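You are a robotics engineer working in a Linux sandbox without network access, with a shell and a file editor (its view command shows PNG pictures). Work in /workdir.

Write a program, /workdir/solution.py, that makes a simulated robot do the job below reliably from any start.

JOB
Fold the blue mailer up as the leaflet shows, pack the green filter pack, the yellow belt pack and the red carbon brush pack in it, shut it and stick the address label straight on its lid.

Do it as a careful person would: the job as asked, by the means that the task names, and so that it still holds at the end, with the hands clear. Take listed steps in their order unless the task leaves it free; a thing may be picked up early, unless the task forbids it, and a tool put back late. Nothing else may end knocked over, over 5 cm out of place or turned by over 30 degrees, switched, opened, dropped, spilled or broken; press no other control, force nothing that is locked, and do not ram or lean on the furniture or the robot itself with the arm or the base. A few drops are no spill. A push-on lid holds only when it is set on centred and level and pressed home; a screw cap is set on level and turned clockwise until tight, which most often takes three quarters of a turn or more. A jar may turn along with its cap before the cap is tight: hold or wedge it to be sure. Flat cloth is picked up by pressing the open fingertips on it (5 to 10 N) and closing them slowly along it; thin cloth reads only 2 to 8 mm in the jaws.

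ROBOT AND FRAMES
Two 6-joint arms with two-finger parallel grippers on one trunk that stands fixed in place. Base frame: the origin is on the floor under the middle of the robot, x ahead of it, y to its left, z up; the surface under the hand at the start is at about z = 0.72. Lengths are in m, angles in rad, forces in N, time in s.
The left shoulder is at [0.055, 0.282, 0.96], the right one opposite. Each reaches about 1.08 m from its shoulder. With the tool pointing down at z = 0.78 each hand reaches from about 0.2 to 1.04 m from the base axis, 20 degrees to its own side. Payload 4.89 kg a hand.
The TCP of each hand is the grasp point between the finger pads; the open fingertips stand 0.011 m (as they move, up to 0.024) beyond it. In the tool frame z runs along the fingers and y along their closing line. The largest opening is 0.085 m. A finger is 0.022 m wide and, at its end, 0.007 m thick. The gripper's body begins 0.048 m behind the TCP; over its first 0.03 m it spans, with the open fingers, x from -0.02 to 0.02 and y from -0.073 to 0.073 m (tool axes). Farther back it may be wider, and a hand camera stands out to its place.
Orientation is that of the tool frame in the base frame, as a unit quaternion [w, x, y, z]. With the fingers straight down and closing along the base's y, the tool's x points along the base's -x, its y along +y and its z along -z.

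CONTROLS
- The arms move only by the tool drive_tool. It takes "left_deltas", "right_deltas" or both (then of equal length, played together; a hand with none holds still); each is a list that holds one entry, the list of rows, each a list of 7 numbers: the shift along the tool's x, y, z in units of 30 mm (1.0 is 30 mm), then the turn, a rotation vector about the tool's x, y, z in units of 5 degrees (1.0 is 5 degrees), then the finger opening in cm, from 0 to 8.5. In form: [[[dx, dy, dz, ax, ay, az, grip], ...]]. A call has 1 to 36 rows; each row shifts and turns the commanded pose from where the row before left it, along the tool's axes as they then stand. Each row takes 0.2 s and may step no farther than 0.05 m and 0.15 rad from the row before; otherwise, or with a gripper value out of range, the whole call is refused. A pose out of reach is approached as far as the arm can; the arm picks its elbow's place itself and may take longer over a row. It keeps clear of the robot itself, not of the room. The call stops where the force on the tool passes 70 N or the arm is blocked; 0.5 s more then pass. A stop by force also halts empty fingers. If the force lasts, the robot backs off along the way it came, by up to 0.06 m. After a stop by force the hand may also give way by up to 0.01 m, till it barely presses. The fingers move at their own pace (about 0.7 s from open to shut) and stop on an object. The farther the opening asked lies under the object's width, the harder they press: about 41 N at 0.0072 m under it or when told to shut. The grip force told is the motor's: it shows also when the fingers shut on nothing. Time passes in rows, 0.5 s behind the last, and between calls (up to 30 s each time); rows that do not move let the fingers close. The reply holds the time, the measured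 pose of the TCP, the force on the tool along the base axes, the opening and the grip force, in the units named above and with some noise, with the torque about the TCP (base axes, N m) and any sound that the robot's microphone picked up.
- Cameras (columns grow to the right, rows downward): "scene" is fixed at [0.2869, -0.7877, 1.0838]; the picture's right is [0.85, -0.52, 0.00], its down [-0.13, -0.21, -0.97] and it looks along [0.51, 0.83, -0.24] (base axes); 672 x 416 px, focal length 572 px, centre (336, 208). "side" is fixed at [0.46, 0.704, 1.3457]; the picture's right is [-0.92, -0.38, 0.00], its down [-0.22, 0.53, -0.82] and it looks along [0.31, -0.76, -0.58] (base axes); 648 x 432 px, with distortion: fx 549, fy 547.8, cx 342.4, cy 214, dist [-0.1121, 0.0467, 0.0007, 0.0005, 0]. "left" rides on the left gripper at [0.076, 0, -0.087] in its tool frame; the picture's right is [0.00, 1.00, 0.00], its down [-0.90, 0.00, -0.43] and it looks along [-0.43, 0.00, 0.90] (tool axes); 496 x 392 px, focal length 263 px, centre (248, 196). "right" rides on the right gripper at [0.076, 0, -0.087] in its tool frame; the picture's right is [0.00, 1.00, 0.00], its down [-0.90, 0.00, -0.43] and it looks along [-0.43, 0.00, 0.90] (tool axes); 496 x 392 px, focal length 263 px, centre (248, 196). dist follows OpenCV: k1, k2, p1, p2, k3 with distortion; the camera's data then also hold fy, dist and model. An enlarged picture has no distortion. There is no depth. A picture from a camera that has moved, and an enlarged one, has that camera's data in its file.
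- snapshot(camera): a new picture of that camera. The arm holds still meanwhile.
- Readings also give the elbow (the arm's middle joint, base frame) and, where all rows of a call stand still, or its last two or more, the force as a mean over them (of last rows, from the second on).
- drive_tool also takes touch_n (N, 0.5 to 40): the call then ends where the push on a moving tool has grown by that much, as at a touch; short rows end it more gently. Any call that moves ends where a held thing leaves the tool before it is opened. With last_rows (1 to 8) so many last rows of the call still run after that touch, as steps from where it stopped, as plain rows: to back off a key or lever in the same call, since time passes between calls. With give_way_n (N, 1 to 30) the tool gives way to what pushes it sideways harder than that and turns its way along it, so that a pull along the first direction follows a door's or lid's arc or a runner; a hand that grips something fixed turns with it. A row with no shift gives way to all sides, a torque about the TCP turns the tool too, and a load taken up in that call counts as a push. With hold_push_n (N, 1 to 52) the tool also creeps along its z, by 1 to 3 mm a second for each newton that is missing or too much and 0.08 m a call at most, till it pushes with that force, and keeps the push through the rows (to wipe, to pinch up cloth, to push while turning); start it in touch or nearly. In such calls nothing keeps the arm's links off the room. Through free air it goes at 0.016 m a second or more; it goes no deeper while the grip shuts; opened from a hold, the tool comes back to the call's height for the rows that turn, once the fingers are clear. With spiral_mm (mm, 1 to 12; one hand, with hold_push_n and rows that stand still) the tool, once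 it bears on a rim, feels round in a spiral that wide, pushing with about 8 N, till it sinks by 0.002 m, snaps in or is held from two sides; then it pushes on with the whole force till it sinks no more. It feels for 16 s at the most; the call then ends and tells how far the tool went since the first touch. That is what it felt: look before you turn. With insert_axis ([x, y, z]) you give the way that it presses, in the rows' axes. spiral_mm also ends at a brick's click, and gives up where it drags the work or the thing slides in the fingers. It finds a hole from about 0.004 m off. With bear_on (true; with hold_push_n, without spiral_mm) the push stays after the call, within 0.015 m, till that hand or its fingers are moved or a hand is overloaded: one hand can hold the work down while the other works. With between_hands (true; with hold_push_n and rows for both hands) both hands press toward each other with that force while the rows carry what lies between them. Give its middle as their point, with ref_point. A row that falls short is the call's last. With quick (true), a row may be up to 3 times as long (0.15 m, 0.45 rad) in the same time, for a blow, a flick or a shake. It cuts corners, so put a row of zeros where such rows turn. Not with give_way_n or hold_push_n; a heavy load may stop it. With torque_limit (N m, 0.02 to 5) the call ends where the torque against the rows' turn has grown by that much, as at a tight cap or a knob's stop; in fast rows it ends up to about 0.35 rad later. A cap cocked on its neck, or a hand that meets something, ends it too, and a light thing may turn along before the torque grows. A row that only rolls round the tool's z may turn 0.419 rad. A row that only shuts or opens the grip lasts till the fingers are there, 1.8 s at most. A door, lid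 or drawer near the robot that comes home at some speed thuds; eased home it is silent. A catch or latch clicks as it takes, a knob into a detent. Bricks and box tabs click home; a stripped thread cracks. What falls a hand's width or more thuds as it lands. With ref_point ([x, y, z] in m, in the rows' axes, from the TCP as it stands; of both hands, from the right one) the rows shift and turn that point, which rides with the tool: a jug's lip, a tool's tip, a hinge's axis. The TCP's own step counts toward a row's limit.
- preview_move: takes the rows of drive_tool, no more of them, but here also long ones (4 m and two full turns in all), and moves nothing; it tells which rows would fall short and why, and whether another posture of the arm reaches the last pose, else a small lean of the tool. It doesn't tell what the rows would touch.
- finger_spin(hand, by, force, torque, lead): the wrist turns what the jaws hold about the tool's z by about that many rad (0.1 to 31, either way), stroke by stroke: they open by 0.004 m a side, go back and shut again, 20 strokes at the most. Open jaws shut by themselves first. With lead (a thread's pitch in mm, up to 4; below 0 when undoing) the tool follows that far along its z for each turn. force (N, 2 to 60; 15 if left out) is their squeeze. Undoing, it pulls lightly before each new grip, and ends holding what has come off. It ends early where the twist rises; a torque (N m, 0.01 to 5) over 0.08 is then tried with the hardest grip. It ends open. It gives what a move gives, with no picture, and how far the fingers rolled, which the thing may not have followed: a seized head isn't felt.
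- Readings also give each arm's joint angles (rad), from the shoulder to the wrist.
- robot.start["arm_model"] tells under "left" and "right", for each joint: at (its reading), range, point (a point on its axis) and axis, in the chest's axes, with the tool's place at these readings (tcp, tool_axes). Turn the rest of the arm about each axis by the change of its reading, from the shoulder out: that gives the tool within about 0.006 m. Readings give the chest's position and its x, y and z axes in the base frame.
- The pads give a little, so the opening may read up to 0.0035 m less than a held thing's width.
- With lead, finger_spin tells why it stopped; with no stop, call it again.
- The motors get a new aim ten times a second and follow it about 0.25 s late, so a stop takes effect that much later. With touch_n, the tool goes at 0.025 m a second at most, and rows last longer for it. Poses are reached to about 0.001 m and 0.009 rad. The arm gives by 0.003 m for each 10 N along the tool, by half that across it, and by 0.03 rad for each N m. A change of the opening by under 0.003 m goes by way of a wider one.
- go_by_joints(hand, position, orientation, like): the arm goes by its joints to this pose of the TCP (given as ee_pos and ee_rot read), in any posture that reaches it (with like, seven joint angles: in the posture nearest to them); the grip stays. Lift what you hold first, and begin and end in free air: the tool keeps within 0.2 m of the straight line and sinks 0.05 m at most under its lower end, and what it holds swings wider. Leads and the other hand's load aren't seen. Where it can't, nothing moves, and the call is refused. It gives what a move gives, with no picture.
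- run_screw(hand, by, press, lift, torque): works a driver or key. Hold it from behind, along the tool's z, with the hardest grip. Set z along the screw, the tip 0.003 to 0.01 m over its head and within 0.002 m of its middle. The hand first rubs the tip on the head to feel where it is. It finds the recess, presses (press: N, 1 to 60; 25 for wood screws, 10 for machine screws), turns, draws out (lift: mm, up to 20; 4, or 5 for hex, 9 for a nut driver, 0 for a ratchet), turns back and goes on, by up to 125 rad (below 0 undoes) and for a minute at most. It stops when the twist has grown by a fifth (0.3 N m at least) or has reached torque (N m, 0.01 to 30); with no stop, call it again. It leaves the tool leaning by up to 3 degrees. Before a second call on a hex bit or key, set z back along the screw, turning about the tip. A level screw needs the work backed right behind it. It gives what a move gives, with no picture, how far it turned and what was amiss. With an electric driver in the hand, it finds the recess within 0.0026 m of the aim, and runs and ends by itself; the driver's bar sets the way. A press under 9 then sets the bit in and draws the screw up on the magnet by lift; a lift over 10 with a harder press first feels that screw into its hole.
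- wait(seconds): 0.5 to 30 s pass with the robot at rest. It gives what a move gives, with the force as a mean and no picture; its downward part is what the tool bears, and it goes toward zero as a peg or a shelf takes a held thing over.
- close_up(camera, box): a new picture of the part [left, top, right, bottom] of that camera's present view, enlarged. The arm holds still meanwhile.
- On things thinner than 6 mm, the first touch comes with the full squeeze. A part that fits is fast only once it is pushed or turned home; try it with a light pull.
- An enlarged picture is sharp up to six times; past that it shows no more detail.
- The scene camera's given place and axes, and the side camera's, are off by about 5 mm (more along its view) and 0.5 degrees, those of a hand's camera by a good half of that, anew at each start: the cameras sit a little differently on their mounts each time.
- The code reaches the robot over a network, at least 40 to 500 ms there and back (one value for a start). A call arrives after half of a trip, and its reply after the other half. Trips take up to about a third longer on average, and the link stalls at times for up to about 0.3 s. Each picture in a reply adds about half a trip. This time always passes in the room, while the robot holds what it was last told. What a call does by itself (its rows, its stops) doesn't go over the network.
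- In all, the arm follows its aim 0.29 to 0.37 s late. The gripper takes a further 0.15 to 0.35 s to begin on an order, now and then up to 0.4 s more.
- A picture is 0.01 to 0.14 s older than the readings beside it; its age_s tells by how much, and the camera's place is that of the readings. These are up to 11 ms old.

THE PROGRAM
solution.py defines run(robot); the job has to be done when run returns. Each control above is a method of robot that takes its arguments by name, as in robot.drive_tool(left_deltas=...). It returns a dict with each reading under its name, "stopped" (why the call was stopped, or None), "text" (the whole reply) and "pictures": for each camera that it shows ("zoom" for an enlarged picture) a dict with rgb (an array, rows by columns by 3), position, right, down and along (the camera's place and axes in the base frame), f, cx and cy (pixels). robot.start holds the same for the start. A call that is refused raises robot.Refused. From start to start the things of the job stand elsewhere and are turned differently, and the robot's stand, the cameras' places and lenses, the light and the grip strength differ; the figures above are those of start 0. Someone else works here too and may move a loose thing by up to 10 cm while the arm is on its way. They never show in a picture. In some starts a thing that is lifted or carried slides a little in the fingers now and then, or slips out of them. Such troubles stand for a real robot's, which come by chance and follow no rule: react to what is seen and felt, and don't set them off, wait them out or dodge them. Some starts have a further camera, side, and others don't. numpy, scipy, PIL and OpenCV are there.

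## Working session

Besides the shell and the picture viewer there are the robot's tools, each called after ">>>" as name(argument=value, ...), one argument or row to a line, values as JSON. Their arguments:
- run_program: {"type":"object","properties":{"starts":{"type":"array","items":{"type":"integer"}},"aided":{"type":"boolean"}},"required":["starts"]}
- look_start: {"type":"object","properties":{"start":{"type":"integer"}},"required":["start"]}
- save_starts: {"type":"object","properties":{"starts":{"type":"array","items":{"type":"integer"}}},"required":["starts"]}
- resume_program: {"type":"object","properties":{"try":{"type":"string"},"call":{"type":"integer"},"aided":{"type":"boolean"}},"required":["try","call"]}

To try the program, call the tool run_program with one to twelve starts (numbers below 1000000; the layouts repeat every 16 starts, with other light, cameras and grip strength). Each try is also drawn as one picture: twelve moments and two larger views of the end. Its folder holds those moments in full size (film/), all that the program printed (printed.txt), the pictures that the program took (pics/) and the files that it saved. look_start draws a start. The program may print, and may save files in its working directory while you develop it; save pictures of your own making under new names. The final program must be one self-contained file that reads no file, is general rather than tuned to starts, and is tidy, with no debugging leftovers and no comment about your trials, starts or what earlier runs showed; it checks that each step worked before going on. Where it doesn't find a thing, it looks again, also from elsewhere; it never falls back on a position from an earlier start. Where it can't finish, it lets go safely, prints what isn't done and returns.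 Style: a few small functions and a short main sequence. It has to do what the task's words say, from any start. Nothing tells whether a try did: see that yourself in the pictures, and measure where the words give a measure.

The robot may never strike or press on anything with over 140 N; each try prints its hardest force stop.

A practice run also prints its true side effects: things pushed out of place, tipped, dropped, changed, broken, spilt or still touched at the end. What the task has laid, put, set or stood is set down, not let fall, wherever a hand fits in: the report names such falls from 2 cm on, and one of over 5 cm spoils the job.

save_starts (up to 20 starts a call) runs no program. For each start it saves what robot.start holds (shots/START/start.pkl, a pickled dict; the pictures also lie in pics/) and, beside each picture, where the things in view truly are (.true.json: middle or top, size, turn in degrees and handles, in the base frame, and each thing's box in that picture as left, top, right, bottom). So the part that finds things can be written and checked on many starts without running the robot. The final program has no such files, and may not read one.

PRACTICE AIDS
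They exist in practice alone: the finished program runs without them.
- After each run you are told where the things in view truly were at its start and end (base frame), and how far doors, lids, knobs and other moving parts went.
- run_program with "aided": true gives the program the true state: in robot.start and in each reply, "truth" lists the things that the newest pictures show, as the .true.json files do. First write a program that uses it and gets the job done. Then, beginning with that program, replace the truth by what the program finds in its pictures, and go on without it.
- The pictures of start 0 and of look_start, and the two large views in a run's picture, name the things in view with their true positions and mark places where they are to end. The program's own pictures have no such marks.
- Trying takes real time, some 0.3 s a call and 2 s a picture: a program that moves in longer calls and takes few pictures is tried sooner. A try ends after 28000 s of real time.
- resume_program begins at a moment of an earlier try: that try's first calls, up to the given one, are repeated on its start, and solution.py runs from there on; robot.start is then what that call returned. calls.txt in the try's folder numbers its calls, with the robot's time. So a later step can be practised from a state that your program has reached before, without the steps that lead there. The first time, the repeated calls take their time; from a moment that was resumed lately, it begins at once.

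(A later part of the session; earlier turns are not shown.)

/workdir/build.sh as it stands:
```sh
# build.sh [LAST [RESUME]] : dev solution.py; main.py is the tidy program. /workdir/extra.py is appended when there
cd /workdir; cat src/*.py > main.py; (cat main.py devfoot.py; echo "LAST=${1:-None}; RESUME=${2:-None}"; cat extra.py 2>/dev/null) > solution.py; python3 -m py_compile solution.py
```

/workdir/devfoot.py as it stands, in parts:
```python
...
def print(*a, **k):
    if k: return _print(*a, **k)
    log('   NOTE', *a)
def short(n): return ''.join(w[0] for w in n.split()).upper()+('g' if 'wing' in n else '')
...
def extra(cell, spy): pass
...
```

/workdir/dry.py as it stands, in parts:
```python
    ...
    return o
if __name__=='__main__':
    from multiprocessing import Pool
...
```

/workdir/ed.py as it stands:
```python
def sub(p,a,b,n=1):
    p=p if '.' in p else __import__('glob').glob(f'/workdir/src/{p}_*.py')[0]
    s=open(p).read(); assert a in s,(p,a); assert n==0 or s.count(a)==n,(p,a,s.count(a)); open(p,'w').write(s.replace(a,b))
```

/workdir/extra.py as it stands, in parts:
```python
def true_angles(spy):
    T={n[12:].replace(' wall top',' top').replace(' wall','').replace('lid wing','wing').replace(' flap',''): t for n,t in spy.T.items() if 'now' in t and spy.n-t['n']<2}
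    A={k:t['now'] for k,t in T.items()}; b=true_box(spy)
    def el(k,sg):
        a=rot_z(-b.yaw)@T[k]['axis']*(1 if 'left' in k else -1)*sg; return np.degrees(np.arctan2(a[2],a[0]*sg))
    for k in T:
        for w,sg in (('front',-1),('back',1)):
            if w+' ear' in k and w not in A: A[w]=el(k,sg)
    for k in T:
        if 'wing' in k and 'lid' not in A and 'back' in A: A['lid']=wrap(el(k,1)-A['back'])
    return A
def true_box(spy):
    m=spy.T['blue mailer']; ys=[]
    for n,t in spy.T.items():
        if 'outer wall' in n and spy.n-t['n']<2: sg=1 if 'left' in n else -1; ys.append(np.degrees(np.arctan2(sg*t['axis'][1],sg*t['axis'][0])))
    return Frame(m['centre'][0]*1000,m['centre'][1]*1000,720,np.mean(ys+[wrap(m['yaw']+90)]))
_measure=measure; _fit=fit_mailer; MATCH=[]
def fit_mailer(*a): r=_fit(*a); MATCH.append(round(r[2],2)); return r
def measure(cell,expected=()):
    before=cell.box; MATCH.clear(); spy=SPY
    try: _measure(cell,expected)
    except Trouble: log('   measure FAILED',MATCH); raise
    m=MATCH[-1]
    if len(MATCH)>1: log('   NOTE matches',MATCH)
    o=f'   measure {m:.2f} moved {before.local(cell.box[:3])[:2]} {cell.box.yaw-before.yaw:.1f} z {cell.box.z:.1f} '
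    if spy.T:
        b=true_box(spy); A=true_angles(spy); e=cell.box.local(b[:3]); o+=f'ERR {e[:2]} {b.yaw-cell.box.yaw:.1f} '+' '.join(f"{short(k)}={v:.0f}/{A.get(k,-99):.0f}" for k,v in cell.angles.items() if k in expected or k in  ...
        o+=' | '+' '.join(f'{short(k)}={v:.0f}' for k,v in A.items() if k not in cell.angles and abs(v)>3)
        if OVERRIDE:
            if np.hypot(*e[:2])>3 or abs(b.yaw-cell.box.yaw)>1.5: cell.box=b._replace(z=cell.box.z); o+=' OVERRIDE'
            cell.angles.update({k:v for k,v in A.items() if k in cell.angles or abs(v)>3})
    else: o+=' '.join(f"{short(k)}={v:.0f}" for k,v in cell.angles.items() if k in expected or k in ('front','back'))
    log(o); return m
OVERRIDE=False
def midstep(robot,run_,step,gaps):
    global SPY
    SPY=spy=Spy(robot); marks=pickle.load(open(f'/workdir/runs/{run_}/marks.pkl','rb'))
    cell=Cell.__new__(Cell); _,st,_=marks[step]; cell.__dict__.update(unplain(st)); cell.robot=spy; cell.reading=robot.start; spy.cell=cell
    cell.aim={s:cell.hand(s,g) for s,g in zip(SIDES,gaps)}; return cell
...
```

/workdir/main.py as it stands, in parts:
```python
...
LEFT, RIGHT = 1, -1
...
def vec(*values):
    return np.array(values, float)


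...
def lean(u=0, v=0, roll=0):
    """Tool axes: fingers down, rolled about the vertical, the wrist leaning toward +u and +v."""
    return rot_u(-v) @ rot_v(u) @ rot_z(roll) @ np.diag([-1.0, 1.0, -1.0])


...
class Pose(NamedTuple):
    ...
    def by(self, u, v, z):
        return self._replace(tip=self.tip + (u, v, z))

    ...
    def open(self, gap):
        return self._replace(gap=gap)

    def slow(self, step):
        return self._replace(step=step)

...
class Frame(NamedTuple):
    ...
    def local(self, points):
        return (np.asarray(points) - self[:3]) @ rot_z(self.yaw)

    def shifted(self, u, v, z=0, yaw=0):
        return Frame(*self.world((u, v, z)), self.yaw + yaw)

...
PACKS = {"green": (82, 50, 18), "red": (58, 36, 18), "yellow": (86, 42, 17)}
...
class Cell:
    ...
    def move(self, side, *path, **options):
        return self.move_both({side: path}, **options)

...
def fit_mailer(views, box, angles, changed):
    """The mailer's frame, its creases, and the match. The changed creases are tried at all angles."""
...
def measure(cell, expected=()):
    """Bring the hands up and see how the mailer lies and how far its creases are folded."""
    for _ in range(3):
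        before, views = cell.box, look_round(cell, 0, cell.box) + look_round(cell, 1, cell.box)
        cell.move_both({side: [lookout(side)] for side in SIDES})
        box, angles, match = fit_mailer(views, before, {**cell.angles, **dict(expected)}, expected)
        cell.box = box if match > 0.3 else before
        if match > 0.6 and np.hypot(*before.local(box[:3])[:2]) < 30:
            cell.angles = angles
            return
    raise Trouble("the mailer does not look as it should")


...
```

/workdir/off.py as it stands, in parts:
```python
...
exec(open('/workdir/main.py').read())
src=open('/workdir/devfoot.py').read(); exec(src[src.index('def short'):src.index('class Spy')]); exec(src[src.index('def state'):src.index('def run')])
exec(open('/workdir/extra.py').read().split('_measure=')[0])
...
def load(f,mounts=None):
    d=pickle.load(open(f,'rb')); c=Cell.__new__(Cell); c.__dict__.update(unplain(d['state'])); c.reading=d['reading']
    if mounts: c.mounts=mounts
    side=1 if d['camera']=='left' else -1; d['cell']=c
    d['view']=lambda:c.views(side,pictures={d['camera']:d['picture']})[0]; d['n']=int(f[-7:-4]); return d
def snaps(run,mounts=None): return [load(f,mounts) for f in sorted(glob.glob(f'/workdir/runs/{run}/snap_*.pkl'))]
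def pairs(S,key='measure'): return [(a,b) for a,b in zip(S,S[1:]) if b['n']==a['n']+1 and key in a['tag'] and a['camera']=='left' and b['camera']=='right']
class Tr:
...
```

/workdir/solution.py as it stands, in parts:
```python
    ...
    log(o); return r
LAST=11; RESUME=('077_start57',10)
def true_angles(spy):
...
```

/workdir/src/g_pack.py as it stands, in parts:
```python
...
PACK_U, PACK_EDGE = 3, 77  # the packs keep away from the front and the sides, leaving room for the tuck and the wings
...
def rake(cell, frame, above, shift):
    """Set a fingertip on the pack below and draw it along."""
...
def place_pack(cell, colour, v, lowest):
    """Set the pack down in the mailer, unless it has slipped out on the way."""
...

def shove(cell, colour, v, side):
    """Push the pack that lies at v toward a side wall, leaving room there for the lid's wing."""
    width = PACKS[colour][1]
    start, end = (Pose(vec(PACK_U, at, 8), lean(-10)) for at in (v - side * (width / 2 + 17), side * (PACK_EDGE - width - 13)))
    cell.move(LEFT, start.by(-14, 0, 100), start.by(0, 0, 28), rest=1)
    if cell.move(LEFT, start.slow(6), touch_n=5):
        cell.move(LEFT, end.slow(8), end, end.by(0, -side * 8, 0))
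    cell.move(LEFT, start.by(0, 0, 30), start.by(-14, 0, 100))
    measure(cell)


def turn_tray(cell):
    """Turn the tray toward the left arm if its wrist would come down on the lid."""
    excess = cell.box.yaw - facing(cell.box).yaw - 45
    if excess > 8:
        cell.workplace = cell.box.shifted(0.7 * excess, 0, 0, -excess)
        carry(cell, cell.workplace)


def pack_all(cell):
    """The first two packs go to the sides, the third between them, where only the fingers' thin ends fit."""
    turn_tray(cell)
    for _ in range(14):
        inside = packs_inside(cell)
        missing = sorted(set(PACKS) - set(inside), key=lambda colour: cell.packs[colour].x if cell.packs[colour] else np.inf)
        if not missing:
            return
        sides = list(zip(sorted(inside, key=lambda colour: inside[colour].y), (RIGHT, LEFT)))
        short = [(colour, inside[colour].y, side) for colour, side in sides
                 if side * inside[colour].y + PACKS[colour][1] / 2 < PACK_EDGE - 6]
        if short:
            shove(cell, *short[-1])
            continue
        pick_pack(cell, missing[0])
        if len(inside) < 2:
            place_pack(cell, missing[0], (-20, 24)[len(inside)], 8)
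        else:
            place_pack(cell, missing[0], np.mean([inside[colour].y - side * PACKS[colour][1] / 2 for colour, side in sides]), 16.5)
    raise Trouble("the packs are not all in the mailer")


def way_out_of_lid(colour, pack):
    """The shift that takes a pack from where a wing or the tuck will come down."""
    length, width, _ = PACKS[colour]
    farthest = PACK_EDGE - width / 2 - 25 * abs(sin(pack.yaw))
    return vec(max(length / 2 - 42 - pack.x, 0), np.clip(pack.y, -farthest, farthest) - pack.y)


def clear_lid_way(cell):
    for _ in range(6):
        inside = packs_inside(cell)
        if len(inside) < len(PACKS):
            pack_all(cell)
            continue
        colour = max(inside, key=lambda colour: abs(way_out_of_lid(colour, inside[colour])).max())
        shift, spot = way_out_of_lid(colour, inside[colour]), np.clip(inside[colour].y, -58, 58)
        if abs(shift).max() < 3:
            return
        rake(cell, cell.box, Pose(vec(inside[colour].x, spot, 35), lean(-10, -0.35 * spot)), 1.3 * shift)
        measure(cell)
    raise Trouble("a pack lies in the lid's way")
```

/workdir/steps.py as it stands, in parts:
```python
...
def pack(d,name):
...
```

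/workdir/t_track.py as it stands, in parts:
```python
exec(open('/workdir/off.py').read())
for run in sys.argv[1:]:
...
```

```bash
cd /workdir && cat > /tmp/t1.py <<'E'
exec(open('/workdir/off.py').read())
src=open('/workdir/devfoot.py').read(); exec(src[src.index('def true_angles'):src.index('_measure=measure')])
def quads(run,lo,hi):
    fs=[f for f in sorted(glob.glob(f'/workdir/runs/{run}/snap_*.pkl')) if lo<=int(f[-7:-4])<=hi]
    S=[load(f) for f in fs]; P=pairs(S,'measure'); 
    return [(a,b,c,d) for (a,b),(c,d) in zip(P,P[1:]) if c['n']==a['n']+3]
if __name__=='__main__':
  for run,lo,hi in (('077_start57',370,406),('077_start47',286,330)):
    for q in quads(run,lo,hi):
        c=q[0]['cell']; V=[d['view']() for d in q]; b=true_box(Tr(*q)); t=time.time()
        box,ang,m=fit_mailer(V,c.box,c.angles,()); o=f"{run} {q[0]['n']} prior {c.box.local(b[:3])[:2]} m {m:.2f} err {box.local(b[:3])[:2]} F {ang['front']:.0f} {time.time()-t:.0f}s"
        for du in (-8,8):
            b2,a2,m2=fit_mailer(V,box.shifted(du,0),c.angles,()); o+=f" | {m2:.2f} {b2.local(b[:3])[:2]} F {a2['front']:.0f}"
        print(o,flush=True)
E
python3 /tmp/t1.py
```

```text
Traceback (most recent call last):
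  File "/tmp/t1.py", line 2, in <module>
    src=open('/workdir/devfoot.py').read(); exec(src[src.index('def true_angles'):src.index('_measure=measure')])
                                                     ~~~~~~~~~^^^^^^^^^^^^^^^^^^^
ValueError: substring not found
```

```bash
cd /workdir && sed -i 2d /tmp/t1.py && python3 /tmp/t1.py
```

```text
077_start57 371 prior [-0.3 18.7] m 0.61 err [-7.8 -1.3] F 85 1s | 0.62 [-7.4 -1.3] F 86 | 0.87 [0.2 0.9] F 90
077_start57 386 prior [-10.5  24. ] m 0.48 err [-8.2 -1.5] F 86 1s | 0.77 [-0.7  1.3] F 90 | 0.77 [-0.7  1.3] F 90
077_start57 393 prior [-8.2 -1.5] m 0.57 err [-8.9 -0.7] F 86 1s | 0.61 [-10.6  -0.2] F 84 | 0.89 [-0.8  0.9] F 90
077_start57 400 prior [-8.9 -0.7] m 0.64 err [-9.9 -1.9] F 85 1s | 0.86 [-0.6  1.2] F 90 | 0.65 [-9.8 -1.9] F 85
077_start47 290 prior [ 1.3 13. ] m 0.63 err [-5.7 -1. ] F 86 1s | 0.90 [ 0.5 -0.7] F 90 | 0.89 [ 0.5 -0.7] F 90
077_start47 304 prior [-9.3 21.1] m 0.60 err [-9.  -2.9] F 84 1s | 0.85 [ 0.2 -1.1] F 90 | 0.65 [-4.9 -1.3] F 87
077_start47 318 prior [-13.5  20.8] m 0.48 err [-6.  -1.6] F 86 1s | 0.64 [ 0.2 -1. ] F 90 | 0.81 [ 0.5 -1. ] F 91
077_start47 325 prior [-6.  -1.6] m 0.58 err [-7.7 -0.8] F 86 1s | 0.86 [-0.2 -0.8] F 90 | 0.57 [-6.3 -0.9] F 86
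```

```bash
cd /workdir && python3 - <<'E'
from ed import sub
sub('d','''        box, angles, match = fit_mailer(views, before, {**cell.angles, **dict(expected)}, expected)
''','''        fit = partial(fit_mailer, views, angles={**cell.angles, **dict(expected)}, changed=expected)
        box, _, match = first = fit(before)
        box, angles, match = max([first] + [fit(box.shifted(u, 0)) for u in (-8, 8) if match < 0.8], key=lambda found: found[2])
''')
s=open('src/g_pack.py').read()
a=s.index('def shove'); b=s.index('def turn_tray')
s=s[:a]+'''def draw_pack(cell, pack, shift):
    spot = np.clip(pack.y, -58, 58)
    rake(cell, cell.box, Pose(vec(pack.x, spot, 35), lean(-10, -0.35 * spot)), shift * (1 + 2 / np.hypot(*shift)))


def shove(cell, colour, pack, side):
    """Push a pack toward a side wall; draw it there if no finger fits behind it."""
    width = PACKS[colour][1]
    start, end = (Pose(vec(PACK_U, v, 8), lean(-10)) for v in (pack.y - side * (width / 2 + 17), side * (PACK_EDGE - width - 13)))
    if abs(start.tip[1]) < 32:
        cell.move(LEFT, start.by(-14, 0, 100), start.by(0, 0, 28), rest=1)
        if cell.move(LEFT, start.slow(6), touch_n=5):
            cell.move(LEFT, end.slow(8), end, end.by(0, -side * 8, 0), start.by(0, 0, 30), start.by(-14, 0, 100))
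            return
        cell.move(LEFT, start.by(0, 0, 30), start.by(-14, 0, 100))
    draw_pack(cell, pack, vec(0, side * (PACK_EDGE - width / 2) - pack.y))


'''+s[b:]
open('src/g_pack.py','w').write(s)
sub('g','''        short = [(colour, inside[colour].y, side) for colour, side in sides''','''        short = [(colour, inside[colour], side) for colour, side in sides''')
sub('g','''            shove(cell, *short[-1])
''','''            shove(cell, *short[-1])
            measure(cell)
''')
sub('g','''        shift, spot = way_out_of_lid(colour, inside[colour]), np.clip(inside[colour].y, -58, 58)
''','''        shift = way_out_of_lid(colour, inside[colour])
''')
sub('g','''        rake(cell, cell.box, Pose(vec(inside[colour].x, spot, 35), lean(-10, -0.35 * spot)), 1.3 * shift)
''','''        draw_pack(cell, inside[colour], shift)
''')
E
./build.sh; for R in runs/0[67]*_start*; do n=$(grep -c "pack_all>place_pack.*as much" $R/log.txt 2>/dev/null); m=$(grep -E "left the tool" $R/log.txt 2>/dev/null| grep -E "pack|label" | sed -E 's/^#[0-9]+ t=[0-9]+ ([^ ]+) .*/\1/' | tr '\n' ' '); [ "${n:-0}" -gt 0 ] && echo "$R placed $n picks $(grep -E 'pick_pack:[0-9]+ .* g(3[0-9]|4[0-9]|50)\.' $R/log.txt | awk '{print $NF}' | grep '^g' | tr '\n' ' ') | $m"; done | cut -c1-220
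```

```text
runs/067_start1 placed 3 picks g50.1 g50.1 g41.1 g41.1 g36.3 g36.3  | 
runs/067_start3 placed 3 picks g50.1 g50.1 g36.0 g36.0 g41.1 g41.1  | 
runs/067_start4 placed 3 picks g49.9 g49.9 g41.5 g41.5 g36.1 g36.1  | 
runs/069_start22 placed 2 picks g49.8 g49.8 g41.6 g41.6 g35.8 g35.8 g36.0 g36.0  | place_pack>travel:934 
runs/069_start23 placed 2 picks g50.0 g50.0 g35.7 g35.7 g41.8 g41.8  | 
runs/073_start26 placed 2 picks g50.1 g50.1 g36.1 g36.1 g41.5 g41.5  | 
runs/074_start25 placed 2 picks g50.2 g50.2 g50.1 g50.1 g41.0 g41.0 g41.1 g41.1 g36.0 g36.0  | place_pack>travel:968 place_pack>travel:968 
runs/074_start27 placed 2 picks g49.9 g49.9 g41.4 g41.4 g35.9 g35.9  | 
runs/074_start40 placed 2 picks g50.1 g50.1 g36.1 g36.1 g41.4 g41.4  | 
runs/074_start44 placed 2 picks g36.0 g36.0 g41.2 g41.2 g49.8 g49.8  | 
runs/076_start29 placed 2 picks g50.2 g50.2 g36.1 g36.1 g41.1 g41.1  | 
runs/076_start31 placed 2 picks g49.9 g49.9 g41.3 g41.3 g36.2 g36.2  | 
runs/076_start41 placed 2 picks g50.2 g50.2 g41.1 g41.1 g35.9 g35.9  | 
runs/076_start43 placed 1 picks g50.1 g50.1  | 
runs/077_start47 placed 2 picks g49.8 g49.8 g40.7 g40.7  | pack_all>shove:1079 pack_all>shove:1079 pack_all>shove:1079 
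runs/077_start57 placed 2 picks g49.9 g49.9 g41.1 g41.1 g35.9 g35.9  | 
runs/077_start59 placed 2 picks g49.9 g49.9 g41.6 g41.6  | 
runs/077_start60 placed 2 picks g36.1 g36.1 g41.7 g41.7  | pack_all>shove:1079 pack_all>shove:1079 pack_all>shove:1079 pack_all>shove:1079 
```

```bash
cd /workdir && for R in 069_start22 074_start25; do echo == $R; grep -B2 -A3 "place_pack>travel.*left the tool" runs/$R/log.txt | cut -c1-210; done; echo; for R in runs/0[67]*_start*; do grep -q "lay_label" $R/log.txt 2>/dev/null && echo "$R $(grep -E 'peel_label|lay_label' $R/log.txt | grep -oE ' R\[[^]]*\] F\[[^]]*\] g[0-9.]+' | awk '{print $NF}' | tr '\n' ' ') $(grep -E 'label' $R/log.txt | grep -cE 'stopped|Trouble')"; done
```

```text
== 069_start22
#221 t=495 pack_all>pick_pack:983 L[254.9 314.6   9.4] F[0.2 0.4 0.4] g35.8
#222 t=496 pack_all>pick_pack:985 L[254.  313.5  98.2] F[ 0.5  0.2 -1.5] g35.8
#223 t=499 place_pack>travel:934 L[ -2.9 237.8  99.1] F[-0.4 -1.3  0.3] g30.2 stopped in row 12 (left hand): the held thing left the tool; the commanded pose is now the measured one
#224 t=501 place_pack>travel:934 L[-3.2  6.3 97.5] F[-0.2  0.7 -0.3] g27.4
#225 t=504 packs_inside>travel:934 L[  4.6   0.8 166.5] F[-0.1 -0.4  0.1] g85.0
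#227 t=508 locate_pack>travel:934 L[201.5 319.2 150.6] F[-0.   0.5  0.1] g85.0
== 074_start25
#188 t=472 pack_all>pick_pack:1017 L[ 59.5 388.9  10.5] F[ 0.8  0.7 -1.2] g50.2
#189 t=473 pack_all>pick_pack:1019 L[ 58.3 389.3  96.5] F[ 0.2  0.4 -1. ] g50.2
#190 t=477 place_pack>travel:968 L[ -4.   59.7 102. ] F[-0.3 -0.  -0.5] g43.9 heard: thud stopped in row 16 (left hand): the held thing left the tool; the commanded pose is now the measured one
#191 t=478 place_pack>travel:968 L[ -3.2 -19.4  97.7] F[-0.7  0.5  0.1] g40.8
#192 t=482 packs_inside>travel:968 L[  4.    1.1 166.5] F[-0.4  0.3  0.1] g85.0
#194 t=486 locate_pack>travel:968 L[ 10.6 399.4 151.2] F[-0.4 -0.2 -0.5] g85.0
--
#220 t=538 pack_all>pick_pack:1017 L[207.8 384.   10.1] F[-0.4  0.1  0. ] g41.0
#221 t=539 pack_all>pick_pack:1019 L[207.6 384.2  98.1] F[-0.1 -0.5 -0.2] g41.0
#222 t=543 place_pack>travel:968 L[-4.1 91.9 98. ] F[ 0.2 -0.2 -0.2] g33.2 heard: thud stopped in row 16 (left hand): the held thing left the tool; the commanded pose is now the measured one
#223 t=544 place_pack>travel:968 L[-3.1 26.5 98. ] F[-1.2 -0.2 -0.3] g33.2
#224 t=548 packs_inside>travel:968 L[  2.7  -2.  168.1] F[0.1 0.1 0.2] g84.7
#226 t=553 locate_pack>travel:968 L[159.1 397.7 148.5] F[0.7 0.2 0.5] g84.7

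runs/067_start1 g84.8 g36.4 g0.6 g0.6 g0.6 g0.6 g0.6 g12.4  3
runs/067_start4 g85.0 g36.6 g0.6 g0.6 g0.6 g0.6 g12.1  0
runs/069_start22 g84.6 g36.0 g0.2 g0.2 g0.2 g0.2 g11.9  0
runs/069_start23 g84.6 g35.7 g0.1 g0.1 g0.1 g0.1 g0.1 g12.4  0
runs/073_start26 g84.8 g36.5 g0.2 g0.2 g0.2 g0.2 g0.2 g11.9  0
runs/074_start40 g85.0 g35.6 g0.6 g0.6 g0.6 g0.6 g11.9  0
runs/074_start44 g85.0 g36.2 g0.2 g0.2 g0.2 g0.2 g11.6  0
runs/076_start29 g85.0 g35.8 g0.4 g0.4 g0.4 g0.4 g12.0  0
runs/077_start57 g84.4 g36.4 g0.3 g0.3 g0.3 g0.3 g12.0  0
```

>>> run_program(
  starts=[75,76,63,48],
  aided=true,
)

```text
start 75: the program ran to its end; ended at 43 s after 25 calls; force stops 0; side effects: none; picture: runs/079_start75/film.png
truly, at the start (base frame, m): blue mailer middle [0.648, -0.106, 0.721], turned -77.0 degrees; green filter pack middle [0.462, 0.15, 0.729], turned 71.0 degrees; blue mailer inside top [0.652, -0.105, 0.723], turned -77.0 degrees; yellow belt pack middle [0.644, 0.342, 0.728], turned -124.0 degrees; red carbon brush pack middle [0.686, 0.23, 0.729], turned -66.0 degrees; address label middle [0.94, -0.314, 0.795], turned -49.0 degrees; blue mailer left inner wall middle [0.602, 0.087, 0.721], turned to 0.0 degrees (shut 90.0, open 0.0); blue mailer right front ear middle [0.595, -0.241, 0.721], turned to -0.0 degrees (shut 90.0, open 0.0); blue mailer right outer wall middle [0.679, -0.233, 0.721], turned to -0.0 degrees (shut 90.0, open 0.0); blue mailer right wall top middle [0.687, -0.267, 0.721], turned to 0.0 degrees (shut 90.0, open 0.0); blue mailer right inner wall middle [0.695, -0.3, 0.721], turned to 0.0 degrees (shut 90.0, open 0.0); blue mailer left wall top middle [0.61, 0.054, 0.721], turned to 0.0 degrees (shut 90.0,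 open 0.0); blue mailer front wall middle [0.566, -0.126, 0.721], turned to 0.0 degrees (shut 90.0, open 0.0); blue mailer right back ear middle [0.757, -0.202, 0.721], turned to 0.0 degrees (shut 90.0, open 0.0); blue mailer left outer wall middle [0.618, 0.02, 0.721], turned to -0.0 degrees (shut 90.0, open 0.0); blue mailer back wall middle [0.731, -0.086, 0.721], turned to -0.0 degrees (shut 90.0, open 0.0)
truly, at the end (base frame, m): blue mailer middle [0.623, -0.11, 0.722], turned -59.0 degrees; green filter pack middle [0.462, 0.15, 0.729], turned 71.0 degrees; blue mailer inside top [0.627, -0.108, 0.723], turned -59.0 degrees; yellow belt pack middle [0.644, 0.342, 0.728], turned -124.0 degrees; red carbon brush pack middle [0.686, 0.23, 0.729], turned -66.0 degrees; address label middle [0.94, -0.314, 0.795], turned -49.0 degrees; blue mailer right inner wall middle [0.726, -0.281, 0.722], turned to -0.0 degrees (shut 90.0, open 0.0); blue mailer right wall top middle [0.708, -0.252, 0.722], turned to 0.4 degrees (shut 90.0, open 0.0); blue mailer right outer wall middle [0.69, -0.222, 0.722], turned to 0.0 degrees (shut 90.0, open 0.0); blue mailer left front ear middle [0.491, -0.052, 0.722], turned to 0.1 degrees (shut 90.0, open 0.0); blue mailer left inner wall middle [0.521, 0.06, 0.722], turned to -0.0 degrees (shut 90.0, open 0.0); blue mailer left wall top middle [0.538, 0.031, 0.722], turned to 0.7 degrees (shut 90.0, open 0.0); blue mailer right front ear middle [0.612, -0.255, 0.722], turned to 0.0 degrees (shut 90.0, open 0.0); blue mailer left outer wall middle [0.556, 0.001, 0.722], turned to 0.0 degrees (shut 90.0, open 0.0); blue mailer right back ear middle [0.756, -0.169, 0.722], turned to 0.0 degrees (shut 90.0, open 0.0); blue mailer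 left back ear middle [0.634, 0.034, 0.722], turned to 0.1 degrees (shut 90.0, open 0.0)
truly, parts that move: blue mailer left inner wall turns from 90 (shut) to 0 (open) degrees: 0 at the start, 0 to 0 on the way, -0 at the end; blue mailer right front ear turns from 90 (shut) to 0 (open) degrees: -0 at the start, -0 to -0 on the way, 0 at the end; blue mailer right outer wall turns from 90 (shut) to 0 (open) degrees: -0 at the start, -0 to -0 on the way, 0 at the end; blue mailer right wall top turns from 90 (shut) to 0 (open) degrees: 0 at the start, 0 to 0.4 on the way, 0.4 at the end; blue mailer right inner wall turns from 90 (shut) to 0 (open) degrees: 0 at the start, 0 to 0 on the way, -0 at the end; blue mailer left wall top turns from 90 (shut) to 0 (open) degrees: 0 at the start, 0 to 0.7 on the way, 0.7 at the end; blue mailer front wall turns from 90 (shut) to 0 (open) degrees: 0 at the start, 0 to 0 on the way, 0 at the end; blue mailer right back ear turns from 90 (shut) to 0 (open) degrees: 0 at the start, 0 to 0 on the way, 0 at the end
failed at 1 slide the blank to the table's edge

start 76: the program ran to its end; ended at 47 s after 25 calls; force stops 0; side effects: none; picture: runs/079_start76/film.png
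truly, at the start (base frame, m): blue mailer middle [0.576, -0.161, 0.721], turned -57.0 degrees; green filter pack middle [0.604, 0.23, 0.729], turned -31.0 degrees; blue mailer inside top [0.579, -0.158, 0.723], turned -57.0 degrees; yellow belt pack middle [0.575, 0.094, 0.728], turned 116.0 degrees; red carbon brush pack middle [0.346, 0.036, 0.729], turned 64.0 degrees; address label middle [0.873, -0.241, 0.795], turned -62.0 degrees; blue mailer right front ear middle [0.571, -0.306, 0.721], turned to -0.0 degrees (shut 90.0, open 0.0); blue mailer right wall top middle [0.667, -0.298, 0.721], turned to 0.0 degrees (shut 90.0, open 0.0); blue mailer right inner wall middle [0.686, -0.327, 0.721], turned to 0.0 degrees (shut 90.0, open 0.0); blue mailer right outer wall middle [0.648, -0.269, 0.721], turned to -0.0 degrees (shut 90.0, open 0.0); leaflet middle [0.87, 0.077, 0.869], turned -44.0 degrees; blue mailer front wall middle [0.505, -0.207, 0.721], turned to 0.0 degrees (shut 90.0, open 0.0); blue mailer right back ear middle [0.711, -0.214, 0.721], turned to 0.0 degrees (shut 90.0, open 0.0); blue mailer left lid wing middle [0.656, 0.024, 0.721], turned to 0.0 degrees (shut 90.0, open 0.0); blue mailer back wall middle [0.647, -0.114, 0.721], turned to -0.0 degrees (shut 90.0, open 0.0); blue mailer right lid wing middle [0.777, -0.16, 0.721], turned to 0.0 degrees (shut 90.0, open 0.0)
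truly, at the end (base frame, m): blue mailer middle [0.563, -0.198, 0.722], turned -53.0 degrees; green filter pack middle [0.604, 0.23, 0.729], turned -31.0 degrees; blue mailer inside top [0.566, -0.196, 0.723], turned -53.0 degrees; yellow belt pack middle [0.575, 0.094, 0.728], turned 116.0 degrees; red carbon brush pack middle [0.346, 0.036, 0.729], turned 64.0 degrees; address label middle [0.873, -0.241, 0.795], turned -62.0 degrees; blue mailer right inner wall middle [0.683, -0.357, 0.722], turned to -0.0 degrees (shut 90.0, open 0.0); blue mailer right wall top middle [0.662, -0.33, 0.722], turned to 0.6 degrees (shut 90.0, open 0.0); blue mailer left inner wall middle [0.443, -0.039, 0.722], turned to -0.0 degrees (shut 90.0, open 0.0); blue mailer left wall top middle [0.464, -0.066, 0.722], turned to 0.6 degrees (shut 90.0, open 0.0); blue mailer left front ear middle [0.425, -0.154, 0.722], turned to 0.1 degrees (shut 90.0, open 0.0); blue mailer right outer wall middle [0.641, -0.302, 0.721], turned to -0.0 degrees (shut 90.0, open 0.0); blue mailer left outer wall middle [0.485, -0.094, 0.721], turned to -0.0 degrees (shut 90.0, open 0.0); blue mailer right front ear middle [0.568, -0.343, 0.722], turned to 0.1 degrees (shut 90.0, open 0.0); blue mailer right back ear middle [0.701, -0.242, 0.722], turned to 0.0 degrees (shut 90.0, open 0.0); blue mailer left back ear middle [0.558, -0.053, 0.722], turned to 0.0 degrees (shut 90.0, open 0.0)
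truly, parts that move: blue mailer right front ear turns from 90 (shut) to 0 (open) degrees: -0 at the start, -0 to 0.1 on the way, 0.1 at the end; blue mailer right wall top turns from 90 (shut) to 0 (open) degrees: 0 at the start, 0 to 0.6 on the way, 0.6 at the end; blue mailer right inner wall turns from 90 (shut) to 0 (open) degrees: 0 at the start, 0 to 0 on the way, -0 at the end; blue mailer right outer wall turns from 90 (shut) to 0 (open) degrees: -0 at the start, -0.1 to -0 on the way, -0 at the end; blue mailer front wall turns from 90 (shut) to 0 (open) degrees: 0 at the start, 0 to 0 on the way, 0 at the end; blue mailer right back ear turns from 90 (shut) to 0 (open) degrees: 0 at the start, 0 to 0 on the way, 0 at the end; blue mailer left lid wing turns from 90 (shut) to 0 (open) degrees: 0 at the start, 0 to 0 on the way, 0 at the end; blue mailer back wall turns from 90 (shut) to 0 (open) degrees: -0 at the start, -0 to -0 on the way, -0 at the end
failed at 1 slide the blank to the table's edge

start 63: the program ran to its end; ended at 39 s after 25 calls; force stops 0; side effects: none; picture: runs/079_start63/film.png
truly, at the start (base frame, m): blue mailer middle [0.713, -0.056, 0.721], turned -79.0 degrees; green filter pack middle [0.773, 0.216, 0.729], turned 50.0 degrees; blue mailer inside top [0.717, -0.055, 0.723], turned -79.0 degrees; yellow belt pack middle [0.983, 0.263, 0.728], turned -132.0 degrees; red carbon brush pack middle [1.004, 0.14, 0.729], turned -107.0 degrees; address label middle [0.859, -0.393, 0.795], turned -90.0 degrees; blue mailer right front ear middle [0.654, -0.188, 0.721], turned to -0.0 degrees (shut 90.0, open 0.0); blue mailer front wall middle [0.63, -0.072, 0.721], turned to -0.0 degrees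 (shut 90.0, open 0.0); blue mailer left inner wall middle [0.675, 0.14, 0.721], turned to 0.0 degrees (shut 90.0, open 0.0); blue mailer left wall top middle [0.681, 0.106, 0.721], turned to 0.0 degrees (shut 90.0, open 0.0); blue mailer right outer wall middle [0.738, -0.183, 0.721], turned to -0.0 degrees (shut 90.0, open 0.0); blue mailer right wall top middle [0.745, -0.217, 0.721], turned to 0.0 degrees (shut 90.0, open 0.0); blue mailer left outer wall middle [0.688, 0.072, 0.721], turned to -0.0 degrees (shut 90.0, open 0.0); blue mailer left front ear middle [0.608, 0.045, 0.721], turned to -0.0 degrees (shut 90.0, open 0.0); blue mailer right inner wall middle [0.751, -0.251, 0.721], turned to 0.0 degrees (shut 90.0, open 0.0); blue mailer left back ear middle [0.772, 0.077, 0.721], turned to 0.0 degrees (shut 90.0, open 0.0)
truly, at the end (base frame, m): blue mailer middle [0.701, -0.085, 0.722], turned -87.0 degrees; green filter pack middle [0.773, 0.216, 0.729], turned 50.0 degrees; blue mailer inside top [0.705, -0.085, 0.723], turned -87.0 degrees; yellow belt pack middle [0.983, 0.263, 0.728], turned -132.0 degrees; red carbon brush pack middle [1.004, 0.14, 0.729], turned -107.0 degrees; address label middle [0.859, -0.393, 0.795], turned -90.0 degrees; blue mailer left wall top middle [0.692, 0.079, 0.722], turned to 0.4 degrees (shut 90.0, open 0.0); blue mailer left inner wall middle [0.69, 0.114, 0.722], turned to -0.0 degrees (shut 90.0, open 0.0); blue mailer right inner wall middle [0.713, -0.284, 0.722], turned to -0.0 degrees (shut 90.0, open 0.0); blue mailer left outer wall middle [0.694, 0.045, 0.721], turned to -0.0 degrees (shut 90.0, open 0.0); blue mailer right wall top middle [0.711, -0.25, 0.722], turned to 0.7 degrees (shut 90.0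, open 0.0); blue mailer left front ear middle [0.611, 0.028, 0.722], turned to 0.0 degrees (shut 90.0, open 0.0); blue mailer right front ear middle [0.625, -0.208, 0.722], turned to 0.0 degrees (shut 90.0, open 0.0); blue mailer right outer wall middle [0.709, -0.215, 0.721], turned to -0.0 degrees (shut 90.0, open 0.0); blue mailer left back ear middle [0.778, 0.038, 0.722], turned to 0.0 degrees (shut 90.0, open 0.0); blue mailer right back ear middle [0.792, -0.199, 0.722], turned to 0.1 degrees (shut 90.0, open 0.0)
truly, parts that move: blue mailer right front ear turns from 90 (shut) to 0 (open) degrees: -0 at the start, -0 to -0 on the way, 0 at the end; blue mailer front wall turns from 90 (shut) to 0 (open) degrees: -0 at the start, -0 to -0 on the way, -0 at the end; blue mailer left inner wall turns from 90 (shut) to 0 (open) degrees: 0 at the start, 0 to 0 on the way, -0 at the end; blue mailer left wall top turns from 90 (shut) to 0 (open) degrees: 0 at the start, 0 to 0.4 on the way, 0.4 at the end; blue mailer right outer wall turns from 90 (shut) to 0 (open) degrees: -0 at the start, -0.1 to -0 on the way, -0 at the end; blue mailer right wall top turns from 90 (shut) to 0 (open) degrees: 0 at the start, 0 to 0.7 on the way, 0.7 at the end; blue mailer left outer wall turns from 90 (shut) to 0 (open) degrees: -0 at the start, -0 to -0 on the way, -0 at the end; blue mailer left front ear turns from 90 (shut) to 0 (open) degrees: -0 at the start, -0 to -0 on the way, 0 at the end
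failed at 1 slide the blank to the table's edge

start 48: the program ran to its end; ended at 41 s after 25 calls; force stops 0; side effects: none; picture: runs/079_start48/film.png
truly, at the start (base frame, m): blue mailer middle [0.676, -0.041, 0.721], turned -92.0 degrees; green filter pack middle [0.752, 0.267, 0.729], turned -176.0 degrees; blue mailer inside top [0.68, -0.041, 0.723], turned -92.0 degrees; yellow belt pack middle [0.934, 0.267, 0.728], turned 32.0 degrees; red carbon brush pack middle [0.905, 0.148, 0.729], turned -23.0 degrees; address label middle [0.806, -0.305, 0.795], turned -128.0 degrees; blue mailer left inner wall middle [0.684, 0.158, 0.721], turned to 0.0 degrees (shut 90.0, open 0.0); blue mailer left wall top middle [0.683, 0.124, 0.721], turned to 0.0 degrees (shut 90.0, open 0.0); blue mailer left front ear middle [0.597, 0.081, 0.721], turned to -0.0 degrees (shut 90.0, open 0.0); blue mailer left outer wall middle [0.682, 0.089, 0.721], turned to -0.0 degrees (shut 90.0, open 0.0); blue mailer right inner wall middle [0.667, -0.239, 0.721], turned to 0.0 degrees (shut 90.0, open 0.0); blue mailer right wall top middle [0.669, -0.205, 0.721], turned to 0.0 degrees (shut 90.0, open 0.0); blue mailer right front ear middle [0.587, -0.155, 0.721], turned to -0.0 degrees (shut 90.0, open 0.0); blue mailer right outer wall middle [0.67, -0.17, 0.721], turned to -0.0 degrees (shut 90.0, open 0.0); blue mailer left back ear middle [0.765, 0.074, 0.721], turned to 0.0 degrees (shut 90.0, open 0.0); blue mailer right back ear middle [0.754, -0.163, 0.721], turned to 0.0 degrees (shut 90.0, open 0.0)
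truly, at the end (base frame, m): blue mailer middle [0.656, -0.019, 0.722], turned -94.0 degrees; green filter pack middle [0.752, 0.267, 0.729], turned -176.0 degrees; blue mailer inside top [0.66, -0.019, 0.723], turned -94.0 degrees; yellow belt pack middle [0.934, 0.267, 0.728], turned 32.0 degrees; red carbon brush pack middle [0.905, 0.148, 0.729], turned -23.0 degrees; address label middle [0.806, -0.305, 0.795], turned -128.0 degrees; blue mailer left inner wall middle [0.67, 0.18, 0.722], turned to -0.0 degrees (shut 90.0, open 0.0); blue mailer right wall top middle [0.645, -0.183, 0.722], turned to 0.4 degrees (shut 90.0, open 0.0); blue mailer right inner wall middle [0.642, -0.217, 0.722], turned to -0.0 degrees (shut 90.0, open 0.0); blue mailer left wall top middle [0.668, 0.146, 0.722], turned to 0.6 degrees (shut 90.0, open 0.0); blue mailer right front ear middle [0.565, -0.131, 0.722], turned to 0.0 degrees (shut 90.0, open 0.0); blue mailer right outer wall middle [0.647, -0.148, 0.721], turned to -0.0 degrees (shut 90.0, open 0.0); blue mailer left outer wall middle [0.665, 0.111, 0.721], turned to -0.0 degrees (shut 90.0, open 0.0); blue mailer left front ear middle [0.581, 0.105, 0.722], turned to 0.1 degrees (shut 90.0, open 0.0); blue mailer right back ear middle [0.731, -0.143, 0.722], turned to 0.0 degrees (shut 90.0, open 0.0); blue mailer left back ear middle [0.748, 0.094, 0.722], turned to 0.0 degrees (shut 90.0, open 0.0)
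truly, parts that move: blue mailer left inner wall turns from 90 (shut) to 0 (open) degrees: 0 at the start, 0 to 0 on the way, -0 at the end; blue mailer left wall top turns from 90 (shut) to 0 (open) degrees: 0 at the start, 0 to 0.6 on the way, 0.6 at the end; blue mailer left front ear turns from 90 (shut) to 0 (open) degrees: -0 at the start, -0 to 0.1 on the way, 0.1 at the end; blue mailer left outer wall turns from 90 (shut) to 0 (open) degrees: -0 at the start, -0.1 to -0 on the way, -0 at the end; blue mailer right inner wall turns from 90 (shut) to 0 (open) degrees: 0 at the start, 0 to 0 on the way, -0 at the end; blue mailer right wall top turns from 90 (shut) to 0 (open) degrees: 0 at the start, 0 to 0.4 on the way, 0.4 at the end; blue mailer right front ear turns from 90 (shut) to 0 (open) degrees: -0 at the start, -0 to -0 on the way, 0 at the end; blue mailer right outer wall turns from 90 (shut) to 0 (open) degrees: -0 at the start, -0 to -0 on the way, -0 at the end
failed at 1 slide the blank to the table's edge
```

```bash
cd /workdir && grep -A12 FAILED runs/079_start48/log.txt | tail -5 | cut -c1-160; sed -i 's/^def fit_mailer(\*a): r=_fit(\*a); MATCH.append(round(r\[2\],2)); return r/def fit_mailer(*a,**k): r=_fit(*a,**k); MATCH.append(round(float(r[2]),2)); return r/; s/    m=MATCH\[-1\]/    m=max(MATCH[-3:])/; s/if len(MATCH)>1: log/if len(MATCH)>3: log/' extra.py; ./build.sh; cat > /tmp/t2.py <<'E'
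exec(open('/tmp/t1.py').read().split("if __name__")[0])
exec(open('/workdir/extra.py').read()[open('/workdir/extra.py').read().index('_measure='):].split('def midstep')[0])
log=print
q=quads('077_start57',370,376)[0]; c=q[0]['cell']; V=[d['view']() for d in q]; SPY=Tr(*q)
look_round=lambda cell,w,f: V[2*w:2*w+2]; c.move_both=lambda *a,**k:None
measure(c)
E
python3 /tmp/t2.py
```

```text
    action(cell)
    ~~~~~~^^^^^^
  File "solution.py", line 684, in slide_to_edge
    measure(cell)
    ~~~~~~~^^^^^^
   measure 0.87 moved [-0.4 17.8] 4.7 z 720.0 ERR [0.2 0.9] -0.6 F=90/90 B=90/90 | 
```

```bash
cd /workdir && grep -h "Error" runs/079_*/log.txt | sort | uniq -c
```

```text
      4 TypeError: fit_mailer() got an unexpected keyword argument 'angles'
```

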